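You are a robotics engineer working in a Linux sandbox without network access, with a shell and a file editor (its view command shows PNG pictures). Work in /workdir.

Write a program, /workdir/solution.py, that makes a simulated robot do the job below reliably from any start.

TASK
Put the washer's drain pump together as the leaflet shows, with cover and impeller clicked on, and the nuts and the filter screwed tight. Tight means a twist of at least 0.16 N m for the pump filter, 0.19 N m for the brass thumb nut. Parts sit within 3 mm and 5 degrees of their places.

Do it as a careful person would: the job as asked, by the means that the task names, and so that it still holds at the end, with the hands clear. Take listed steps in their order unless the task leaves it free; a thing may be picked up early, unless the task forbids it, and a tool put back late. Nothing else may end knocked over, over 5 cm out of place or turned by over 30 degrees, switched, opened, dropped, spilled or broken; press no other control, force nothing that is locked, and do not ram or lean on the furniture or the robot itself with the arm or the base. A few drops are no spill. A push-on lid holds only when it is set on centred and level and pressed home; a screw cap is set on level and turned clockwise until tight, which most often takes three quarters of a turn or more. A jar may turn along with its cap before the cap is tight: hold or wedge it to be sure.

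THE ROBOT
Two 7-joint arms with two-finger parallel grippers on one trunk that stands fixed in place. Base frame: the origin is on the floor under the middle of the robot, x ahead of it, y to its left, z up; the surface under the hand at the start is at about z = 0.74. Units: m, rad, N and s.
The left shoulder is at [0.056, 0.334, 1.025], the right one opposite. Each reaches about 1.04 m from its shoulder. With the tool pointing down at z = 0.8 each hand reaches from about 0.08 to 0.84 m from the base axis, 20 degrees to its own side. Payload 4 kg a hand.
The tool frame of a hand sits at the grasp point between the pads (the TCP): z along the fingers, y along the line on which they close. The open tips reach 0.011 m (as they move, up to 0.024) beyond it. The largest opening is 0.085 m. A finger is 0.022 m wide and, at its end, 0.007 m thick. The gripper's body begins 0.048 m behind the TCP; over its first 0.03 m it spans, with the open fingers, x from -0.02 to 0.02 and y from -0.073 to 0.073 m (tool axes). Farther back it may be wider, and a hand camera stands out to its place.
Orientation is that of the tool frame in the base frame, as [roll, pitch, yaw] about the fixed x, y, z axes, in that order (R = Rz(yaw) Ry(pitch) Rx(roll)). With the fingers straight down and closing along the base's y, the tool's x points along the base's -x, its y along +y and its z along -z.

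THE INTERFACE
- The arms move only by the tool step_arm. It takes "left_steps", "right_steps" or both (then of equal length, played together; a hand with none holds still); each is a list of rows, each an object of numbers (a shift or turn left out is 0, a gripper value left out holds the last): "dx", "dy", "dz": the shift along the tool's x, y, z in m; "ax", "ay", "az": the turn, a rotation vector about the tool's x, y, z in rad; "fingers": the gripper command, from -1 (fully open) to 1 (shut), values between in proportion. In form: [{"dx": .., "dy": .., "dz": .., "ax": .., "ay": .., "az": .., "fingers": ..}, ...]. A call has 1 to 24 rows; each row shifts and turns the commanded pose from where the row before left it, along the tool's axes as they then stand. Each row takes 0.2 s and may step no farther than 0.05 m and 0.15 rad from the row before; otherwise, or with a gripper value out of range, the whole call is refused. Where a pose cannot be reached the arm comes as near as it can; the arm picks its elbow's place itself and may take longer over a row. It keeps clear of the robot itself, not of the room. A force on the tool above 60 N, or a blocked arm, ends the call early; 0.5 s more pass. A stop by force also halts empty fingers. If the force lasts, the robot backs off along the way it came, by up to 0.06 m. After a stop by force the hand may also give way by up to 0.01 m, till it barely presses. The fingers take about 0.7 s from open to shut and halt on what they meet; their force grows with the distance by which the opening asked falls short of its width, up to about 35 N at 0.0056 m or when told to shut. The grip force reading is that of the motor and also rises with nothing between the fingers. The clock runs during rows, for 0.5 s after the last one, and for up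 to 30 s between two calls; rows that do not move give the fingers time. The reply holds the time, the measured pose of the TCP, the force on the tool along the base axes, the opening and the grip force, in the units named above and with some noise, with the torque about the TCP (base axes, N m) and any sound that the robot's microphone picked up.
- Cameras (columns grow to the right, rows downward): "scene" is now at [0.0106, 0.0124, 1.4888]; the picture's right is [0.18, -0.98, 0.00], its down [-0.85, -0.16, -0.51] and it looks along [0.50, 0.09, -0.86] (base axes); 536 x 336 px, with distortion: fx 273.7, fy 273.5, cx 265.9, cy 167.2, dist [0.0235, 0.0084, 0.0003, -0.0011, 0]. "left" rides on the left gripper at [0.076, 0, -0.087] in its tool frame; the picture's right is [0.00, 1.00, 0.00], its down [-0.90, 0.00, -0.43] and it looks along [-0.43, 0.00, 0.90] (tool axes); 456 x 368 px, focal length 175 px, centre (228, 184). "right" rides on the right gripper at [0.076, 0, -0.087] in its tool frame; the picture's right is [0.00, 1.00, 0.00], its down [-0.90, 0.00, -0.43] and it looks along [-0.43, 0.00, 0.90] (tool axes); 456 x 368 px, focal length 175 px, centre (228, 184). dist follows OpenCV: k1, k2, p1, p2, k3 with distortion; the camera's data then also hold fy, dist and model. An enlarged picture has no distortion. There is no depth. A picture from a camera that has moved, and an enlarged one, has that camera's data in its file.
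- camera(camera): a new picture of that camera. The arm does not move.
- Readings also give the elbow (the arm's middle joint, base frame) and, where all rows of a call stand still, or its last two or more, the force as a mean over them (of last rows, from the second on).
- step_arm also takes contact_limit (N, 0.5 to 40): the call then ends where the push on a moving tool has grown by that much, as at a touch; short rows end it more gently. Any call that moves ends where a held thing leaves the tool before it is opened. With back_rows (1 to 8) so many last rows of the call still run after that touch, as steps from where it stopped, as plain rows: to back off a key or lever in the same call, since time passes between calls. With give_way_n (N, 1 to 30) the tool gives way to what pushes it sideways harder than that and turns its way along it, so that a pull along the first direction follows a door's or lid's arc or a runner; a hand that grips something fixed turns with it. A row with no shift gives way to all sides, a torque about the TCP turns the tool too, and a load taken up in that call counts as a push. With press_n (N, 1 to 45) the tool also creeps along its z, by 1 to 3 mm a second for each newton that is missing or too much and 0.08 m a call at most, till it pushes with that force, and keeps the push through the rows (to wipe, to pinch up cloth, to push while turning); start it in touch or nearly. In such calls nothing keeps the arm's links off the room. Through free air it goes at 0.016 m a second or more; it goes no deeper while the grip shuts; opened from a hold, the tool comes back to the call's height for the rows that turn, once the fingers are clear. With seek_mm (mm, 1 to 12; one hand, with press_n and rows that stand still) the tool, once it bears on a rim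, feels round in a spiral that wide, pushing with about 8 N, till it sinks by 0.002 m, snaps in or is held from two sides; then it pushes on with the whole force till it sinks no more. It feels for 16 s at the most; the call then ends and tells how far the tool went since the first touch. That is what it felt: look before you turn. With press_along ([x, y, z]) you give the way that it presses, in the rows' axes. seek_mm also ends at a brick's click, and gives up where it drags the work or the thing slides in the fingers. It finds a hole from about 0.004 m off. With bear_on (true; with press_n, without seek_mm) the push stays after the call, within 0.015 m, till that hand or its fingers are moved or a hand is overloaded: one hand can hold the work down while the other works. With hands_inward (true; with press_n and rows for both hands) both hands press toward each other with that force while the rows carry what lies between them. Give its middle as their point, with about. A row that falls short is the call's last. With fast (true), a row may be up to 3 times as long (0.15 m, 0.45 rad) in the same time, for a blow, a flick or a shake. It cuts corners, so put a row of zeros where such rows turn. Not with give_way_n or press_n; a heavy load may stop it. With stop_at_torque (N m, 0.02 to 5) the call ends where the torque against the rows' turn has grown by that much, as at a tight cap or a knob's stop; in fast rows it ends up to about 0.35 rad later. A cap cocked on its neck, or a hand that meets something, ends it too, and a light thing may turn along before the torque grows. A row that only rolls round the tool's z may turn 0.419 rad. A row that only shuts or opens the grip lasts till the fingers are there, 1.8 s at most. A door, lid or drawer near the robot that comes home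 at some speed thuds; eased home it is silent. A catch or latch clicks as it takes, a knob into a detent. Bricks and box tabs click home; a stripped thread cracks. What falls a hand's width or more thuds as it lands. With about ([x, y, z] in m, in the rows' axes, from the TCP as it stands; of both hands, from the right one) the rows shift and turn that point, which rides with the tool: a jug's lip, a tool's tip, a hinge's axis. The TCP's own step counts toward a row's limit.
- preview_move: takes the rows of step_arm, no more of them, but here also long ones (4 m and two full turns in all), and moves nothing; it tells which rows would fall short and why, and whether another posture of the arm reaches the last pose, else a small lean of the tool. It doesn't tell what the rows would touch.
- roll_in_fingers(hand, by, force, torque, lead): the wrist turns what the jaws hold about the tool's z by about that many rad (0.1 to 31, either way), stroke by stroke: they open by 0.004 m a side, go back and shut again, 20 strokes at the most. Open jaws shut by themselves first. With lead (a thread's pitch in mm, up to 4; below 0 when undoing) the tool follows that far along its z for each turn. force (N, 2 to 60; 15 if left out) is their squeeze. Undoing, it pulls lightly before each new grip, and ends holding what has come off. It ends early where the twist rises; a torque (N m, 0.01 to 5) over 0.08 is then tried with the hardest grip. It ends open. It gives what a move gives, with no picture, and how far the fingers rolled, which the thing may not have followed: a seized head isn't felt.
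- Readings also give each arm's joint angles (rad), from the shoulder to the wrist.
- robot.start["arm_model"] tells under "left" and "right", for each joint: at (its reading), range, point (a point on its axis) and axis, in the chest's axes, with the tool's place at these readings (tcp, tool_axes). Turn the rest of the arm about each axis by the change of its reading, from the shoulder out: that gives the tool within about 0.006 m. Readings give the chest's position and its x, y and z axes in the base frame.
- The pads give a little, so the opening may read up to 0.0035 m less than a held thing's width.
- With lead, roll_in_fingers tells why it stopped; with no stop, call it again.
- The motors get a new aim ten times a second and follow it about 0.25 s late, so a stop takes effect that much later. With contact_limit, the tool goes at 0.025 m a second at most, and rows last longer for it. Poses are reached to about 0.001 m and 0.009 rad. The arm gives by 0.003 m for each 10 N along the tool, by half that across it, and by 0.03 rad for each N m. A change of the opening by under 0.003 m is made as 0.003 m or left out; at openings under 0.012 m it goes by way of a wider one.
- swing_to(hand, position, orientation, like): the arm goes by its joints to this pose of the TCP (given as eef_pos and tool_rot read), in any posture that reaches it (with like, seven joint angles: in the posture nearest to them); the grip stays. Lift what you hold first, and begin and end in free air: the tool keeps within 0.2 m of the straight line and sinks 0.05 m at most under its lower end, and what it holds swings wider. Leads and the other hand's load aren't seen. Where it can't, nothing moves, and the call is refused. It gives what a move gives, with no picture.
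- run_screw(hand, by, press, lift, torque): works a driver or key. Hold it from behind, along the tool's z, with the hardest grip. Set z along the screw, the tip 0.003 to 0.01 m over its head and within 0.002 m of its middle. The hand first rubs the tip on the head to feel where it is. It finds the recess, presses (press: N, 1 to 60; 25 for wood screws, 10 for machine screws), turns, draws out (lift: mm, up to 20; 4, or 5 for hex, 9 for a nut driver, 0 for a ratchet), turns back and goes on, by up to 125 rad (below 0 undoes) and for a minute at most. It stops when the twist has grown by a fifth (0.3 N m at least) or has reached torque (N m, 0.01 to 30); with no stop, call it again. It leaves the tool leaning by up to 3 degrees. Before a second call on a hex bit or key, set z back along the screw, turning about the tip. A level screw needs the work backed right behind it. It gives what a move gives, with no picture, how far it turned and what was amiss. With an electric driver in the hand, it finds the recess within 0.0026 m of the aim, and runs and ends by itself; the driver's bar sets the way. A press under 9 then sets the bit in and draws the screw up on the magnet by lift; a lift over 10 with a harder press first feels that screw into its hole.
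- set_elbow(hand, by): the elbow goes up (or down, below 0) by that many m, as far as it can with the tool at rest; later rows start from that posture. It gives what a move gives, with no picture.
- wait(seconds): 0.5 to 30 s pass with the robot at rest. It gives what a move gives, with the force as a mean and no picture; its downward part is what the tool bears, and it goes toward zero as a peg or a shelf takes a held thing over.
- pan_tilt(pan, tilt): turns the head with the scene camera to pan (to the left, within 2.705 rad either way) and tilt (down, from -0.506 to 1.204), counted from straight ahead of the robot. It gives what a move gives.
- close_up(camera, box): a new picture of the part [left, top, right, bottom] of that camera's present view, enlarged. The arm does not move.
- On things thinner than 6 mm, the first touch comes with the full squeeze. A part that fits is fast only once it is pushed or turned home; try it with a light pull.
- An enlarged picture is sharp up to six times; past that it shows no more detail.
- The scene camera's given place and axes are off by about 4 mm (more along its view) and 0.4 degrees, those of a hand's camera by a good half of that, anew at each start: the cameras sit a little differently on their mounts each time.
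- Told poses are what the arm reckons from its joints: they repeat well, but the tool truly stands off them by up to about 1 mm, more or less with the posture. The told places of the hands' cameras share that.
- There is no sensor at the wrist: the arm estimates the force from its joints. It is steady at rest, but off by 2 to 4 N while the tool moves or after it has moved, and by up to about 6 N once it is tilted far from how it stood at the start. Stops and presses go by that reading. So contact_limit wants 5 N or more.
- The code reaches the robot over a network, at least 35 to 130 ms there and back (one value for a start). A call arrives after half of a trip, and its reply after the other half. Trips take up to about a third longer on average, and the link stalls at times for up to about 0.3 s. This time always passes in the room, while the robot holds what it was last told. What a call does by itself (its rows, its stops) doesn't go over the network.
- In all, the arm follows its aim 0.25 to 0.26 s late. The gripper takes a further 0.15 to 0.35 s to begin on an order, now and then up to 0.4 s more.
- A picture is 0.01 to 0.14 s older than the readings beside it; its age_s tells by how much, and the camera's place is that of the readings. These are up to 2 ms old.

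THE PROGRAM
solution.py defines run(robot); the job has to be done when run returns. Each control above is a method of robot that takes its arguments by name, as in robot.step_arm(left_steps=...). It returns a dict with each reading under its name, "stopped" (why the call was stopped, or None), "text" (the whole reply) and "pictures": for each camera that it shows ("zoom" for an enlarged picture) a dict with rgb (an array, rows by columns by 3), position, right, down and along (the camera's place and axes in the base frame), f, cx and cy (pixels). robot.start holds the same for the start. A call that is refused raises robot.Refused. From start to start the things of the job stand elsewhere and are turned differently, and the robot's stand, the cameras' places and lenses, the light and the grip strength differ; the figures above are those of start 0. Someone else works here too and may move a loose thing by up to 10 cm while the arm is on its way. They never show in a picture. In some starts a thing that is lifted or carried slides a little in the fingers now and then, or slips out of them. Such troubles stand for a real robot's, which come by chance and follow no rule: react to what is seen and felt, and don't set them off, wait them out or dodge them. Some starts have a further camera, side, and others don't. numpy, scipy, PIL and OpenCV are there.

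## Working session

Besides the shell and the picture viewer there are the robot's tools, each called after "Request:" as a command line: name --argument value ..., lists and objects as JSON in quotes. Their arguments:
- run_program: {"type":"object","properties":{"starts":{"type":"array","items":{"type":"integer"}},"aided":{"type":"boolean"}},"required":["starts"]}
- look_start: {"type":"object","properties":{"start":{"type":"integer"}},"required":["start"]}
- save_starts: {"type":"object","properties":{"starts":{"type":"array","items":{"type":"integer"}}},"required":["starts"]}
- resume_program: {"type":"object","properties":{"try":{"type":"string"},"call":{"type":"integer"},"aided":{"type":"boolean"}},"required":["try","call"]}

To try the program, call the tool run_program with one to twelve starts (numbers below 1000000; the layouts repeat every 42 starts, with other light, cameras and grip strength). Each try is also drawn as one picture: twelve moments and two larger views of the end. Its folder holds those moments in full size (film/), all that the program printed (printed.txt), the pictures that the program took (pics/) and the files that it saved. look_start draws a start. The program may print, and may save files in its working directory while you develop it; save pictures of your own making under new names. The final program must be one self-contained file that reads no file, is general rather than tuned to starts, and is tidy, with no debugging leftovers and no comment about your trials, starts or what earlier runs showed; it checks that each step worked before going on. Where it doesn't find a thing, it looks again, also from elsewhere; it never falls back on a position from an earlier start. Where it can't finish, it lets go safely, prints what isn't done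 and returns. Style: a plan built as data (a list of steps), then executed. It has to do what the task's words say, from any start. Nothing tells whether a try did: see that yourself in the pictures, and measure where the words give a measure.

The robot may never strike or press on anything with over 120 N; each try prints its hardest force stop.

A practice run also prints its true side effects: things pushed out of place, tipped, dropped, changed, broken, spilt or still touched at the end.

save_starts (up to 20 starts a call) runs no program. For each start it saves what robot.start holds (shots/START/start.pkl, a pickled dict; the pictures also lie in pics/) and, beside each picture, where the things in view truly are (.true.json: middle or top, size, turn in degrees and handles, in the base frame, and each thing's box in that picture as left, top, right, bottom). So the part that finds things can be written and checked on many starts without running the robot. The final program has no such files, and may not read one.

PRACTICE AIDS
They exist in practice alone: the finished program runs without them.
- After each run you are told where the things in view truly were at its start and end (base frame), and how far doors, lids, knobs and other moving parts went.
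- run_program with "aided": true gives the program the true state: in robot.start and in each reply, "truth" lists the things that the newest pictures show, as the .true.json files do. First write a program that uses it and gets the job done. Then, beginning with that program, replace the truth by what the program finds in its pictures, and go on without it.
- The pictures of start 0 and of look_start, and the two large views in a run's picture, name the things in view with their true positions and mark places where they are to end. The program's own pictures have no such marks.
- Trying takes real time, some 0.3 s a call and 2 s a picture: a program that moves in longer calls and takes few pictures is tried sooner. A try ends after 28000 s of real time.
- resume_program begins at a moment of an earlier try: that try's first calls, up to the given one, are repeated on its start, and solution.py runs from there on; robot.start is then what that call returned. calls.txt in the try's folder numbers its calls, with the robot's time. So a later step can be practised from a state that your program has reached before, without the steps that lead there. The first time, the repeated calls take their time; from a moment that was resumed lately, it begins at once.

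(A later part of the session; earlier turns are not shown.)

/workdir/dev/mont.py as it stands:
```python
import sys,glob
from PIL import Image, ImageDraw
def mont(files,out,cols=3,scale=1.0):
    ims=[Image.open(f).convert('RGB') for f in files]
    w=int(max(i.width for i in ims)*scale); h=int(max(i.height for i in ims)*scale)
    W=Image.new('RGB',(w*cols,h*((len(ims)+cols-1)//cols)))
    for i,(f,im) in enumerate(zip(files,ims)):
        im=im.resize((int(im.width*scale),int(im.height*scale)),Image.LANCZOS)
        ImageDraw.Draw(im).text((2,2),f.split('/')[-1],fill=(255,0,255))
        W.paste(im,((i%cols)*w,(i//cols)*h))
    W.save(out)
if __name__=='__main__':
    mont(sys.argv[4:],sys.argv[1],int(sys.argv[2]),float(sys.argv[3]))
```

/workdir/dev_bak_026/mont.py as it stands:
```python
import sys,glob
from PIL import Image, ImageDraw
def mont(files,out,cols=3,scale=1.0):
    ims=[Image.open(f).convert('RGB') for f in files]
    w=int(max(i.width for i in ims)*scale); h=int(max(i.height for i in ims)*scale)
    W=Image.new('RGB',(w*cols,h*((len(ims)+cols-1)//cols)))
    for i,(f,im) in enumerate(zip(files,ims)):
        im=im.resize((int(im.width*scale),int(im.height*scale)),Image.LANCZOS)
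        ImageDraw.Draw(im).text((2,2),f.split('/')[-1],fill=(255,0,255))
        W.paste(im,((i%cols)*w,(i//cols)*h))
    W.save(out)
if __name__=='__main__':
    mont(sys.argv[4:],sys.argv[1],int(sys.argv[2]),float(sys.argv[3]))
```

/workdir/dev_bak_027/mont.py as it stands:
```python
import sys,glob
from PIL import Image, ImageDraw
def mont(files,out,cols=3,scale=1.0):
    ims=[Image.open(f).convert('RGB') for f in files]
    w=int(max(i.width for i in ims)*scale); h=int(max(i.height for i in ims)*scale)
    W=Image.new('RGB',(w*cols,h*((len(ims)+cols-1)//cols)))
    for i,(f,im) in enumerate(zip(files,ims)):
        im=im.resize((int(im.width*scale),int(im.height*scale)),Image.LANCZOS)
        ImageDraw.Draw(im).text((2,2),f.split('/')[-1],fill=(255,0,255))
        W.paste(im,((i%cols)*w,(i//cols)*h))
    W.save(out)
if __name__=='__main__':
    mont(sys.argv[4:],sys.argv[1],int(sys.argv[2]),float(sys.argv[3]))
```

```bash
cd /workdir; for s in 9 10 11; do echo "=== $s"; grep -E "fallen|choose|^==|^>>|no way" runs/028_start$s/log.txt | cut -c1-200; done
```

```text
=== 9
   choose coil cover tilt 0 right 49 slant 48 -> 52 goal tilt 100 0s
== DROPPED coil cover
   fallen35 cover share 0.92 spot [400. -76.] x1 at [389.9 -75.   18. ] tilt 89 true-fit [-1.7 -1.8 -1.2] tilt 90 vs 89 11s
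   choose coil cover tilt 89 right 49 slant 48 -> 41 goal tilt 0 0s
   fallen37 cover share 0.93 spot [414.9 -89.7] x1 at [418.6 -88.1   1.2] tilt 3 true-fit [-2.  -1.7 -1.2] tilt 0 vs 3 11s
== RESULT coil cover [89, 0]
   choose magnet rotor tilt 0 left 6 slant 48 -> 41 goal tilt 89 1s
== DROPPED magnet rotor
   fallen59 rotor share 0.87 spot [454.  62.] x1 at [452.5  75.   10.7] tilt 92 true-fit [-2.1 -1.5  0.4] tilt 90 vs 92 2s
   choose magnet rotor tilt 92 None 1s
   choose magnet rotor tilt 92 None 1s
   choose magnet rotor tilt 92 None 1s
   choose magnet rotor tilt 92 None 1s
   choose magnet rotor tilt 92 None 1s
   choose magnet rotor tilt 92 right 20 slant 12 -> 12 goal tilt 92 1s
   fallen61 rotor share 0.83 spot [450.2 119.9] x1 at [446.9 132.3  11.1] tilt 92 true-fit [-1.  -0.7 -0. ] tilt 90 vs 92 2s
   choose magnet rotor tilt 92 left 6 slant 24 -> 68 goal tilt 0 1s
   fallen63 rotor share 0.87 spot [449.6 118.9] x1 at [453.2 120.8   0.7] tilt 0 true-fit [-1.2 -0.6 -1.2] tilt 0 vs 0 2s
== RESULT magnet rotor [92, 92, 0]
   choose shaft guide tilt 0 left 17 slant 12 -> 60 goal tilt 72 1s
>> while dropping the shaft guide is not where it was
== DROPPED shaft guide
   fallen76 guide share 0.86 spot [642.3 358. ] x1 at [641.6 357.4   0.3] tilt 0 true-fit [-0.6 -1.3 -0.3] tilt 0 vs 0 4s
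== RESULT shaft guide [0]
   choose impeller tilt 0 left 27 slant 36 -> 48 goal tilt 84 0s
== DROPPED impeller
   fallen89 impeller share 0.90 spot [298.  203.5] x1 at [298.5 202.3  18.2] tilt 179 true-fit [ 73.4 -57.3  80.1] tilt 84 vs 179 14s
   choose impeller tilt 179 None 0s
   choose impeller tilt 179 None 0s
   choose impeller tilt 179 None 0s
   choose impeller tilt 179 None 0s
   choose impeller tilt 179 None 0s
   choose impeller tilt 179 right 27 slant 48 -> 43 goal tilt 90 0s
   fallen91 impeller share 0.90 spot [380.8 150.2] x1 at [372.9 155.9  14.2] tilt 90 true-fit [-1.1 -0.8 -0.2] tilt 90 vs 90 14s
   choose impeller tilt 90 right 27 slant 36 -> 54 goal tilt 0 0s
   fallen93 impeller share 0.92 spot [380.7 150.6] x1 at [381.9 150.    0.5] tilt 1 true-fit [-0.7 -1.1 -0.8] tilt 0 vs 1 15s
== RESULT impeller [179, 90, 0]
   choose brass thumb nut tilt 0 right 24.6 slant 24 -> 54 goal tilt 79 1s
== DROPPED brass thumb nut
   fallen108 nut share 0.88 spot [330.1 -49.8] x1 at [332.6 -49.5  -0.3] tilt 8 true-fit [-2.8 -2.9  0.4] tilt 0 vs 8 4s
   choose brass thumb nut tilt 8 left 24.6 slant 2 -> 0 goal tilt 8 7s
   fallen110 nut share 0.81 spot [520.3 180.1] x1 at [522.1 181.7   0.7] tilt 9 true-fit [-192.4 -233.8   -0.6] tilt 0 vs 9 3s
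   choose brass thumb nut tilt 9 left 24.6 slant 0 -> 0 goal tilt 9 8s
   fallen112 nut share 0.82 spot [519.4 180.7] x1 at [520.4 182.4   0.9] tilt 9 true-fit [-190.6 -234.7   -0.8] tilt 0 vs 9 4s
   choose brass thumb nut tilt 9 left 24.6 slant 0 -> 0 goal tilt 9 9s
   fallen114 nut share 0.86 spot [519.5 180.2] x1 at [518.2 179.2   0.5] tilt 9 true-fit [-189.8 -233.1   -0.4] tilt 0 vs 9 4s
   choose brass thumb nut tilt 9 left 24.6 slant 0 -> 0 goal tilt 9 6s
   fallen116 nut share 0.85 spot [519.8 180.1] x1 at [518.3 179.3   1. ] tilt 9 true-fit [-190.  -233.3   -0.9] tilt 0 vs 9 3s
   choose brass thumb nut tilt 9 left 24.6 slant 2 -> 0 goal tilt 9 7s
== RESULT brass thumb nut [8, 9, 9, 9, 9]
   choose pump housing tilt 0 left 56 slant 48 -> 23 goal tilt 71 1s
== DROPPED pump housing
   fallen139 housing share 0.67 spot [498. 262.] x1 at [459.  249.2  58.2] tilt 118 true-fit [  88.8 -566.    -5.2] tilt 0 vs 118 31s
   choose pump housing tilt 118 left 56 slant 49 -> 71 goal tilt 0 2s
>> the left hand did not get where it was to go
   fallen156 housing share 0.81 spot [716. 566.] x1 at [724.6 584.7  47.3] tilt 106 true-fit [-138.5 -861.9   -1.1] tilt 0 vs 106 27s
   choose pump housing tilt 106 left 56 slant 49 -> 59 goal tilt 0 2s
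   fallen158 housing share 0.91 spot [450.1 270.2] x1 at [450.3 271.2   0.5] tilt 0 true-fit [ 128.8 -582.    -0.5] tilt 0 vs 0 33s
== RESULT pump housing [118, 'the left hand did not get wh', 106, 0]
=== 10
   choose coil cover tilt 0 None 0s
no way to drop
   choose magnet rotor tilt 0 left 6 slant 48 -> 43 goal tilt 91 0s
== DROPPED magnet rotor
   fallen30 rotor share 0.80 spot [450.  66.] x1 at [455.5  73.5   9.5] tilt 91 true-fit [0.  0.8 0.8] tilt 90 vs 91 2s
   choose magnet rotor tilt 91 left 20 slant 36 -> 54 goal tilt 0 1s
   fallen32 rotor share 0.84 spot [485.5  90.1] x1 at [485.4  90.1  -1.9] tilt 0 true-fit [ 0.7 -0.1  1.4] tilt 0 vs 0 2s
== RESULT magnet rotor [91, 0]
   choose shaft guide tilt 0 left 17 slant 48 -> 37 goal tilt 85 1s
>> while dropping the fingers missed the shaft guide
== DROPPED shaft guide
   fallen45 guide share 0.84 spot [619.  150.3] x1 at [618.2 150.1   0.3] tilt 0 true-fit [ 0.8 -0.1 -0.3] tilt 0 vs 0 3s
== RESULT shaft guide [0]
   choose impeller tilt 0 left 27 slant 36 -> 36 goal tilt 72 0s
== DROPPED impeller
   fallen58 impeller share 0.87 spot [317.9  67.9] x1 at [318.1  68.7  -0.8] tilt 1 true-fit [-0.1 -0.6  0.5] tilt 0 vs 1 11s
== RESULT impeller [0]
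   choose brass thumb nut tilt 0 left 24.6 slant 48 -> 39 goal tilt 87 1s
== DROPPED brass thumb nut
   fallen72 nut share 0.82 spot [446.5   4. ] x1 at [447.2   5.2   0.7] tilt 9 true-fit [ 0.3 -1.2 -0.6] tilt 0 vs 9 4s
   choose brass thumb nut tilt 9 right 24.6 slant 0 -> 0 goal tilt 9 9s
   fallen74 nut share 0.87 spot [450.3  -0.2] x1 at [450.3  -1.2  -0.9] tilt 7 true-fit [-1.1  0.4  0.9] tilt 0 vs 7 4s
== RESULT brass thumb nut [9, 0]
   choose pump housing tilt 0 right 56 slant 36 -> 44 goal tilt 80 1s
== DROPPED pump housing
   fallen89 housing share 0.68 spot [358. -84.] x1 at [ 357.9 -104.6   21.7] tilt 54 true-fit [ 1.1 -1.   1. ] tilt 54 vs 54 33s
   choose pump housing tilt 54 right 56 slant 54 -> 0 goal tilt 0 4s
   fallen91 housing share 0.87 spot [ 379.5 -120.2] x1 at [ 376.2 -120.9   -0.1] tilt 0 true-fit [ 0.8 -0.   0.1] tilt 0 vs 0 34s
== RESULT pump housing [54, 0]
=== 11
   choose coil cover tilt 0 left 49 slant 48 -> 27 goal tilt 75 0s
== DROPPED coil cover
   fallen25 cover share 0.95 spot [508.4  16. ] x1 at [507.3  14.6   1.3] tilt 3 true-fit [-1.1  0.9 -1.3] tilt 180 vs 3 10s
== RESULT coil cover [0]
   choose magnet rotor tilt 0 right 6 slant 48 -> 49 goal tilt 97 0s
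== DROPPED magnet rotor
   fallen45 rotor share 0.80 spot [414. -58.] x1 at [413.8 -43.1  11.4] tilt 94 true-fit [0.1 2.5 0.3] tilt 90 vs 94 2s
   choose magnet rotor tilt 94 right 20 slant 48 -> 45 goal tilt 0 1s
   fallen47 rotor share 0.97 spot [414.4  -0.4] x1 at [417.3  -2.9  24.3] tilt 180 true-fit [-0.5  1.8 30.2] tilt 0 vs 180 2s
   choose magnet rotor tilt 180 None 3s
   choose magnet rotor tilt 180 None 3s
   choose magnet rotor tilt 180 None 3s
   choose magnet rotor tilt 180 None 3s
   choose magnet rotor tilt 180 None 3s
   choose magnet rotor tilt 180 left 20 slant 48 -> 42 goal tilt 90 4s
   fallen49 rotor share 0.88 spot [414.9  -0.4] x1 at [405.2  -5.    9.4] tilt 88 true-fit [-1.1  1.5 -0.2] tilt 90 vs 88 2s
   choose magnet rotor tilt 88 left 20 slant 36 -> 52 goal tilt 0 1s
>> the left hand was stopped: stopped in row 4 (left hand): the held thing left the tool; the commanded pose is now the measured one
   fallen70 rotor share 0.82 spot [414.  -4.] x1 at [407.5  -2.    8.3] tilt 86 true-fit [-0.7 -0.  -0.1] tilt 90 vs 86 3s
   choose magnet rotor tilt 86 left 20 slant 36 -> 50 goal tilt 0 1s
   fallen72 rotor share 0.91 spot [415.3  -0.5] x1 at [414.8  -0.8   0.4] tilt 0 true-fit [-0.8  1.6 -0.9] tilt 0 vs 0 2s
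== RESULT magnet rotor [94, 180, 88, 'the left hand was stopped: s', 86, 0]
   choose shaft guide tilt 0 left 17 slant 48 -> 48 goal tilt 96 1s
>> while dropping the fingers missed the shaft guide
== DROPPED shaft guide
   fallen83 guide share 0.89 spot [516.1 289.4] x1 at [515.9 289.6   0.5] tilt 0 true-fit [-1.9  0.4 -0.5] tilt 0 vs 0 4s
== RESULT shaft guide [0]
   choose impeller tilt 0 left 27 slant 36 -> 62 goal tilt 98 0s
== DROPPED impeller
   fallen94 impeller share 0.88 spot [503.9  59.5] x1 at [503.8  59.4  16.8] tilt 178 true-fit [-1.   1.7 -0.5] tilt 180 vs 178 12s
   choose impeller tilt 178 None 0s
   choose impeller tilt 178 None 0s
   choose impeller tilt 178 None 0s
   choose impeller tilt 178 None 0s
   choose impeller tilt 178 None 0s
   choose impeller tilt 178 right 27 slant 36 -> 55 goal tilt 90 0s
   fallen96 impeller share 0.93 spot [452.1  89.9] x1 at [440.3  88.6  14.7] tilt 89 true-fit [ 54.4 -28.6  -5.8] tilt 179 vs 89 12s
   choose impeller tilt 89 left 27 slant 36 -> 53 goal tilt 0 0s
   fallen98 impeller share 0.94 spot [449.5  89.3] x1 at [449.8  88.5   0.5] tilt 1 true-fit [ 53.3 -28.4   0.2] tilt 179 vs 1 13s
== RESULT impeller [178, 89, 0]
   choose brass thumb nut tilt 0 right 24.6 slant 36 -> 35 goal tilt 71 2s
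>> while dropping the right hand was stopped: stopped in row 16 (right hand): the held thing left the tool; the commanded pose is now the measured one
== DROPPED brass thumb nut
   fallen109 nut share 0.79 spot [519. -54.] x1 at [515.6 -56.3  12.2] tilt 177 true-fit [-18.7 -62.3   1.7] tilt 0 vs 177 4s
   choose brass thumb nut tilt 177 None 1s
   choose brass thumb nut tilt 177 None 1s
   choose brass thumb nut tilt 177 None 1s
   choose brass thumb nut tilt 177 None 1s
   choose brass thumb nut tilt 177 None 1s
   choose brass thumb nut tilt 177 None 1s
   choose brass thumb nut tilt 177 None 1s
   choose brass thumb nut tilt 177 None 1s
   choose brass thumb nut tilt 177 None 1s
>> no hand reaches the brass thumb nut
   fallen119 nut share 0.81 spot [519. -54.] x1 at [515.7 -56.5  12.2] tilt 178 true-fit [-18.7 -62.3   1.8] tilt 0 vs 178 3s
   choose brass thumb nut tilt 178 None 1s
   choose brass thumb nut tilt 178 None 1s
   choose brass thumb nut tilt 178 None 1s
   choose brass thumb nut tilt 178 None 1s
   choose brass thumb nut tilt 178 None 1s
   choose brass thumb nut tilt 178 None 1s
   choose brass thumb nut tilt 178 None 1s
   choose brass thumb nut tilt 178 None 1s
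   choose brass thumb nut tilt 178 None 1s
>> no hand reaches the brass thumb nut
   fallen129 nut share 0.78 spot [518.9 -53.9] x1 at [515.9 -56.5  12.6] tilt 178 true-fit [-18.7 -62.2   1.4] tilt 0 vs 178 4s
   choose brass thumb nut tilt 178 None 2s
   choose brass thumb nut tilt 178 None 2s
   choose brass thumb nut tilt 178 None 1s
   choose brass thumb nut tilt 178 None 1s
   choose brass thumb nut tilt 178 None 1s
   choose brass thumb nut tilt 178 None 1s
   choose brass thumb nut tilt 178 None 1s
   choose brass thumb nut tilt 178 None 1s
   choose brass thumb nut tilt 178 None 1s
>> no hand reaches the brass thumb nut
   fallen139 nut share 0.89 spot [519.2 -53.8] x1 at [516.1 -56.6  12.7] tilt 178 true-fit [-19.  -62.3   1.3] tilt 0 vs 178 4s
   choose brass thumb nut tilt 178 None 1s
   choose brass thumb nut tilt 178 None 2s
   choose brass thumb nut tilt 178 None 2s
   choose brass thumb nut tilt 178 None 2s
   choose brass thumb nut tilt 178 None 2s
   choose brass thumb nut tilt 178 None 2s
   choose brass thumb nut tilt 178 None 2s
   choose brass thumb nut tilt 178 None 2s
   choose brass thumb nut tilt 178 None 1s
>> no hand reaches the brass thumb nut
   fallen149 nut share 0.86 spot [518.9 -53.7] x1 at [515.6 -56.4  12.3] tilt 178 true-fit [-18.7 -62.3   1.7] tilt 0 vs 178 3s
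   choose brass thumb nut tilt 178 None 1s
   choose brass thumb nut tilt 178 None 1s
   choose brass thumb nut tilt 178 None 1s
   choose brass thumb nut tilt 178 None 1s
   choose brass thumb nut tilt 178 None 1s
   choose brass thumb nut tilt 178 None 1s
   choose brass thumb nut tilt 178 None 1s
   choose brass thumb nut tilt 178 None 1s
   choose brass thumb nut tilt 178 None 1s
>> no hand reaches the brass thumb nut
== RESULT brass thumb nut [177, 'no hand reaches the brass th', 178, 'no hand reaches the brass th', 178, 'no hand reaches the brass th', 178, 'no hand reaches the brass th', 178, 'no hand reaches the
   choose pump housing tilt 0 right 56 slant 48 -> 37 goal tilt 85 0s
== DROPPED pump housing
   fallen174 housing share 0.78 spot [ 446. -166.] x1 at [ 453.3 -141.5   52.1] tilt 111 true-fit [ 239.1 -147.9   -3. ] tilt 0 vs 111 30s
   choose pump housing tilt 111 None 1s
   choose pump housing tilt 111 None 1s
   choose pump housing tilt 111 right 56 slant 38 -> 56 goal tilt 20 2s
   fallen176 housing share 0.94 spot [ 414.8 -119.8] x1 at [ 420.4 -122.7    0.8] tilt 0 true-fit [ 260.7 -198.5   -0.8] tilt 0 vs 0 28s
== RESULT pump housing [111, 0]
```

View /workdir/runs/028_start9/film.png

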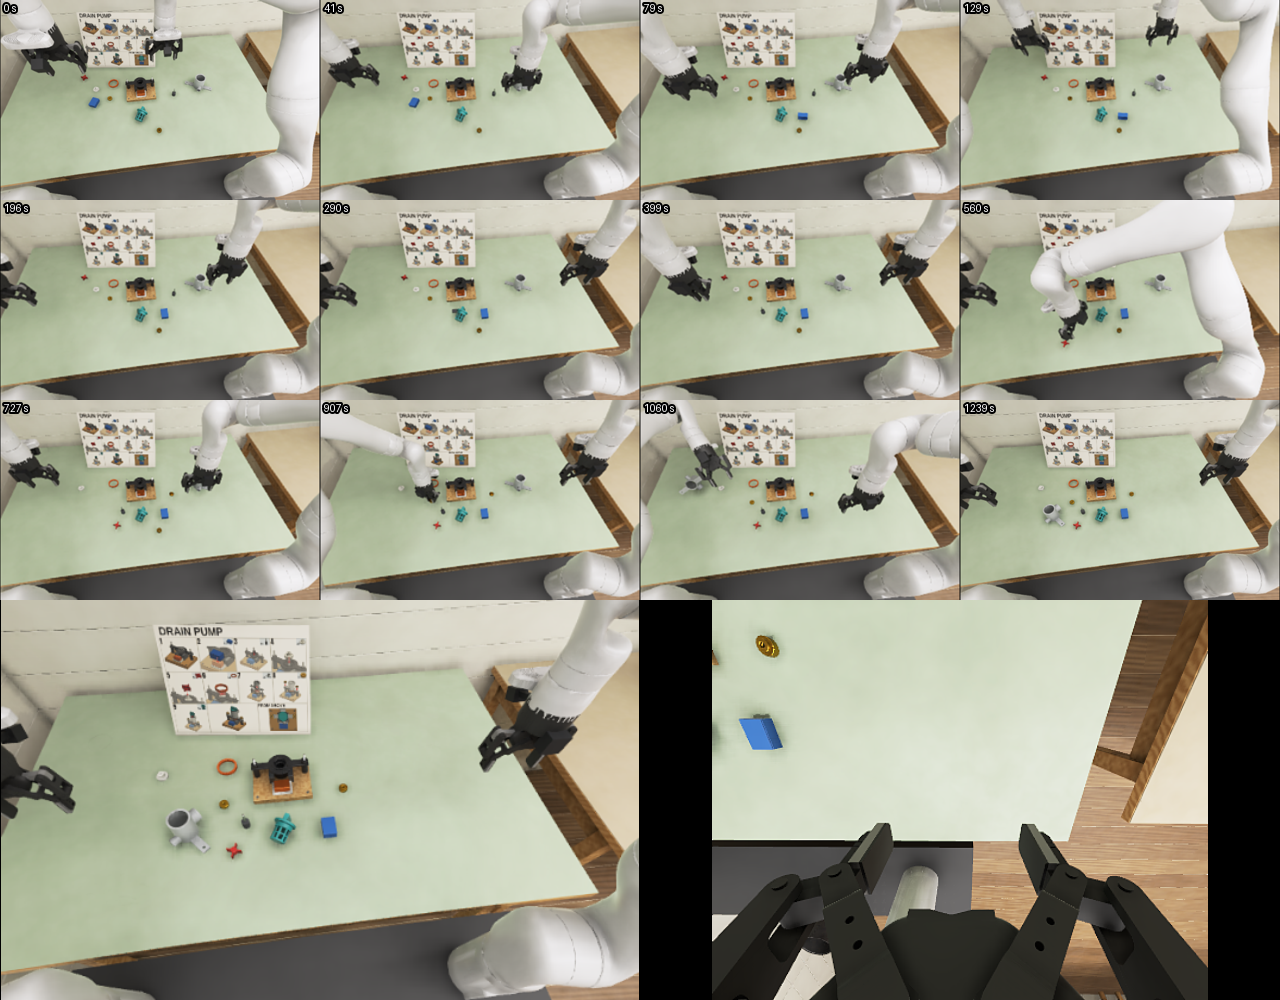

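```bash
cd /workdir; grep -n -A22 "choose pump housing tilt 118" runs/028_start9/log.txt | cut -c1-260; python3 dev/mont.py /tmp/m.png 4 0.55 runs/028_start11/fallen025*.jpg runs/028_start11/fallen094*.jpg runs/028_start11/fallen109*.jpg runs/028_start9/fallen108*.jpg runs/028_start11/fallen047*.jpg runs/028_start9/fallen139*.jpg
```

```text
580:   choose pump housing tilt 118 left 56 slant 49 -> 71 goal tilt 0 2s
581-#694 t1042 step_ l n1  p[427.9 211.8 151.4] h-0 f[-0.4 -0.5 -0.2] tz-0.050 g70.3/0 j[-0.1  0.   0.8 -0.3] 
582-#695 t1044 step_ l n10  p[519.5 288.2 138.4] h3 f[ 1.5 -0.4  0.1] tz-0.160 g70.3/0 j[-0.1 -0.3  1.9 -0.1] 
583-   fit140 housing share 0.51 at [459.8 249.1  58.7] rot [ 43.4 114.3  37.3] moved [0.8 0.9 0.5] take [51, 33, 35, 52] 0.3s
584-#697 t1045 step_ l n1  p[521.  287.9 139.9] h3 f[-0.1  0.3 -1. ] tz-0.140 g70.3/0 j[-0.1 -0.3  2.  -0.1] 
585-#698 t1046 step_ l n1  p[520.8 287.6 139.1] h3 f[ 0.   0.4 -1. ] tz-0.120 g70.3/0 j[-0.1 -0.3  2.  -0.1] 
586-#699 t1052 step_ l n24 {'contact_limit': 8} p[526.5 267.1  47.5] h3 f[ 0.6  0.5 -0.4] tz-0.040 g70.3/0 j[-0.1 -0.3  1.8 -0.1] 
587-#700 t1052 step_ l n2 {'contact_limit': 8} p[526.9 265.9  39.9] h3 f[ 0.1 -0.3  0.2] tz-0.190 g70.3/0 j[-0.1 -0.3  1.8 -0.1] 
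588-#701 t1053 step_ l n1  p[527.1 266.   40.3] h3 f[ 0.2 -0.3  0.3] tz-0.190 g70.3/0 j[-0.1 -0.3  1.8 -0.1] 
589-#702 t1054 step_ l n1  p[528.3 265.7  40.7] h3 f[-0.4 -0.1 -0.1] tz-0.100 g70.3/0 j[-0.1 -0.3  1.8 -0.1] 
590-#703 t1055 step_ l n1  p[527.6 265.8  38.9] h2 f[-0.5  0.1 -0.1] tz-0.150 g70.3/0 j[-0.1 -0.3  1.8 -0.1] 
591-#704 t1057 step_ l n1  p[527.5 265.8  38.4] h2 f[-0.4 -0.3 -0.5] tz0.000 g56.0/42 j[-0.1 -0.3  1.8 -0.1] 
592-#705 t1059 step_ l n24  p[526.5 266.  198. ] h3 f[ 0.9  0.2 -1.9] tz-0.160 g56.0/42 j[-0.6 -0.   2.1 -0.4] left hand out of reach, approached as far as the arm can: row 7 (row 7: joint 6 at its end (1 is at the shoulder); short by 0.003 m and 0.0 rad)
593->> the left hand did not get where it was to go
594-#706 t1060 step_ l n1  p[526.6 265.8 196.9] h3 f[-0.1 -0.1 -0.4] tz0.000 g67.9/0 j[-0.6 -0.   2.1 -0.4] heard: thud
595-#707 t1061 step_ l n1  p[526.5 265.7 196.7] h3 f[ 0.  -0.1 -0.4] tz-0.010 g67.9/0 j[-0.6 -0.   2.1 -0.4] 
596-#708 t1063 step_ l n6  p[400.4 300.  258.7] h3 f[ 0.8 -1.2 -0.6] tz-0.250 g67.9/0 j[-0.6 -0.1  1.9 -0.4] 
597-#709 t1066 swing l n0  p[400.  299.9 260.6] h-0 f[ 0.3 -0.3  1.2] tz-0.140 g67.9/0 j[-0.2  0.   1.1 -0.1] 
598-#710 t1066 step_ r n1  p[ 300.3 -260.7  220.3] h0 f[-1.7  1.9  1.1] tz-0.010 g85.1/0 j[-0.2 -0.   1.  -0.3] 
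599-#711 t1068 step_ r n5  p[ 400.6 -300.4  259.7] h0 f[-0.9  3.   0.3] tz-0.020 g85.1/0 j[-0.1  0.   1.1 -0.1] 
600-#712 t1069 swing r n0  p[ 400.2 -300.   260. ] h0 f[-0.8  2.6  0.4] tz0.030 g85.1/0 j[-0.2  0.   1.1 -0.1] 
601-#713 t1071 step_ l n7  p[600.4 220.4 219. ] h-0 f[-0.5  0.4 -0.4] tz-0.100 g67.9/0 j[-0.2  0.1  1.3 -0.3] 
602-#714 t1073 step_ l n1  p[600.3 220.5 218.9] h-0 f[-0.6  0.4 -0.5] tz-0.110 g85.1/0 j[-0.2  0.1  1.3 -0.3] 
```

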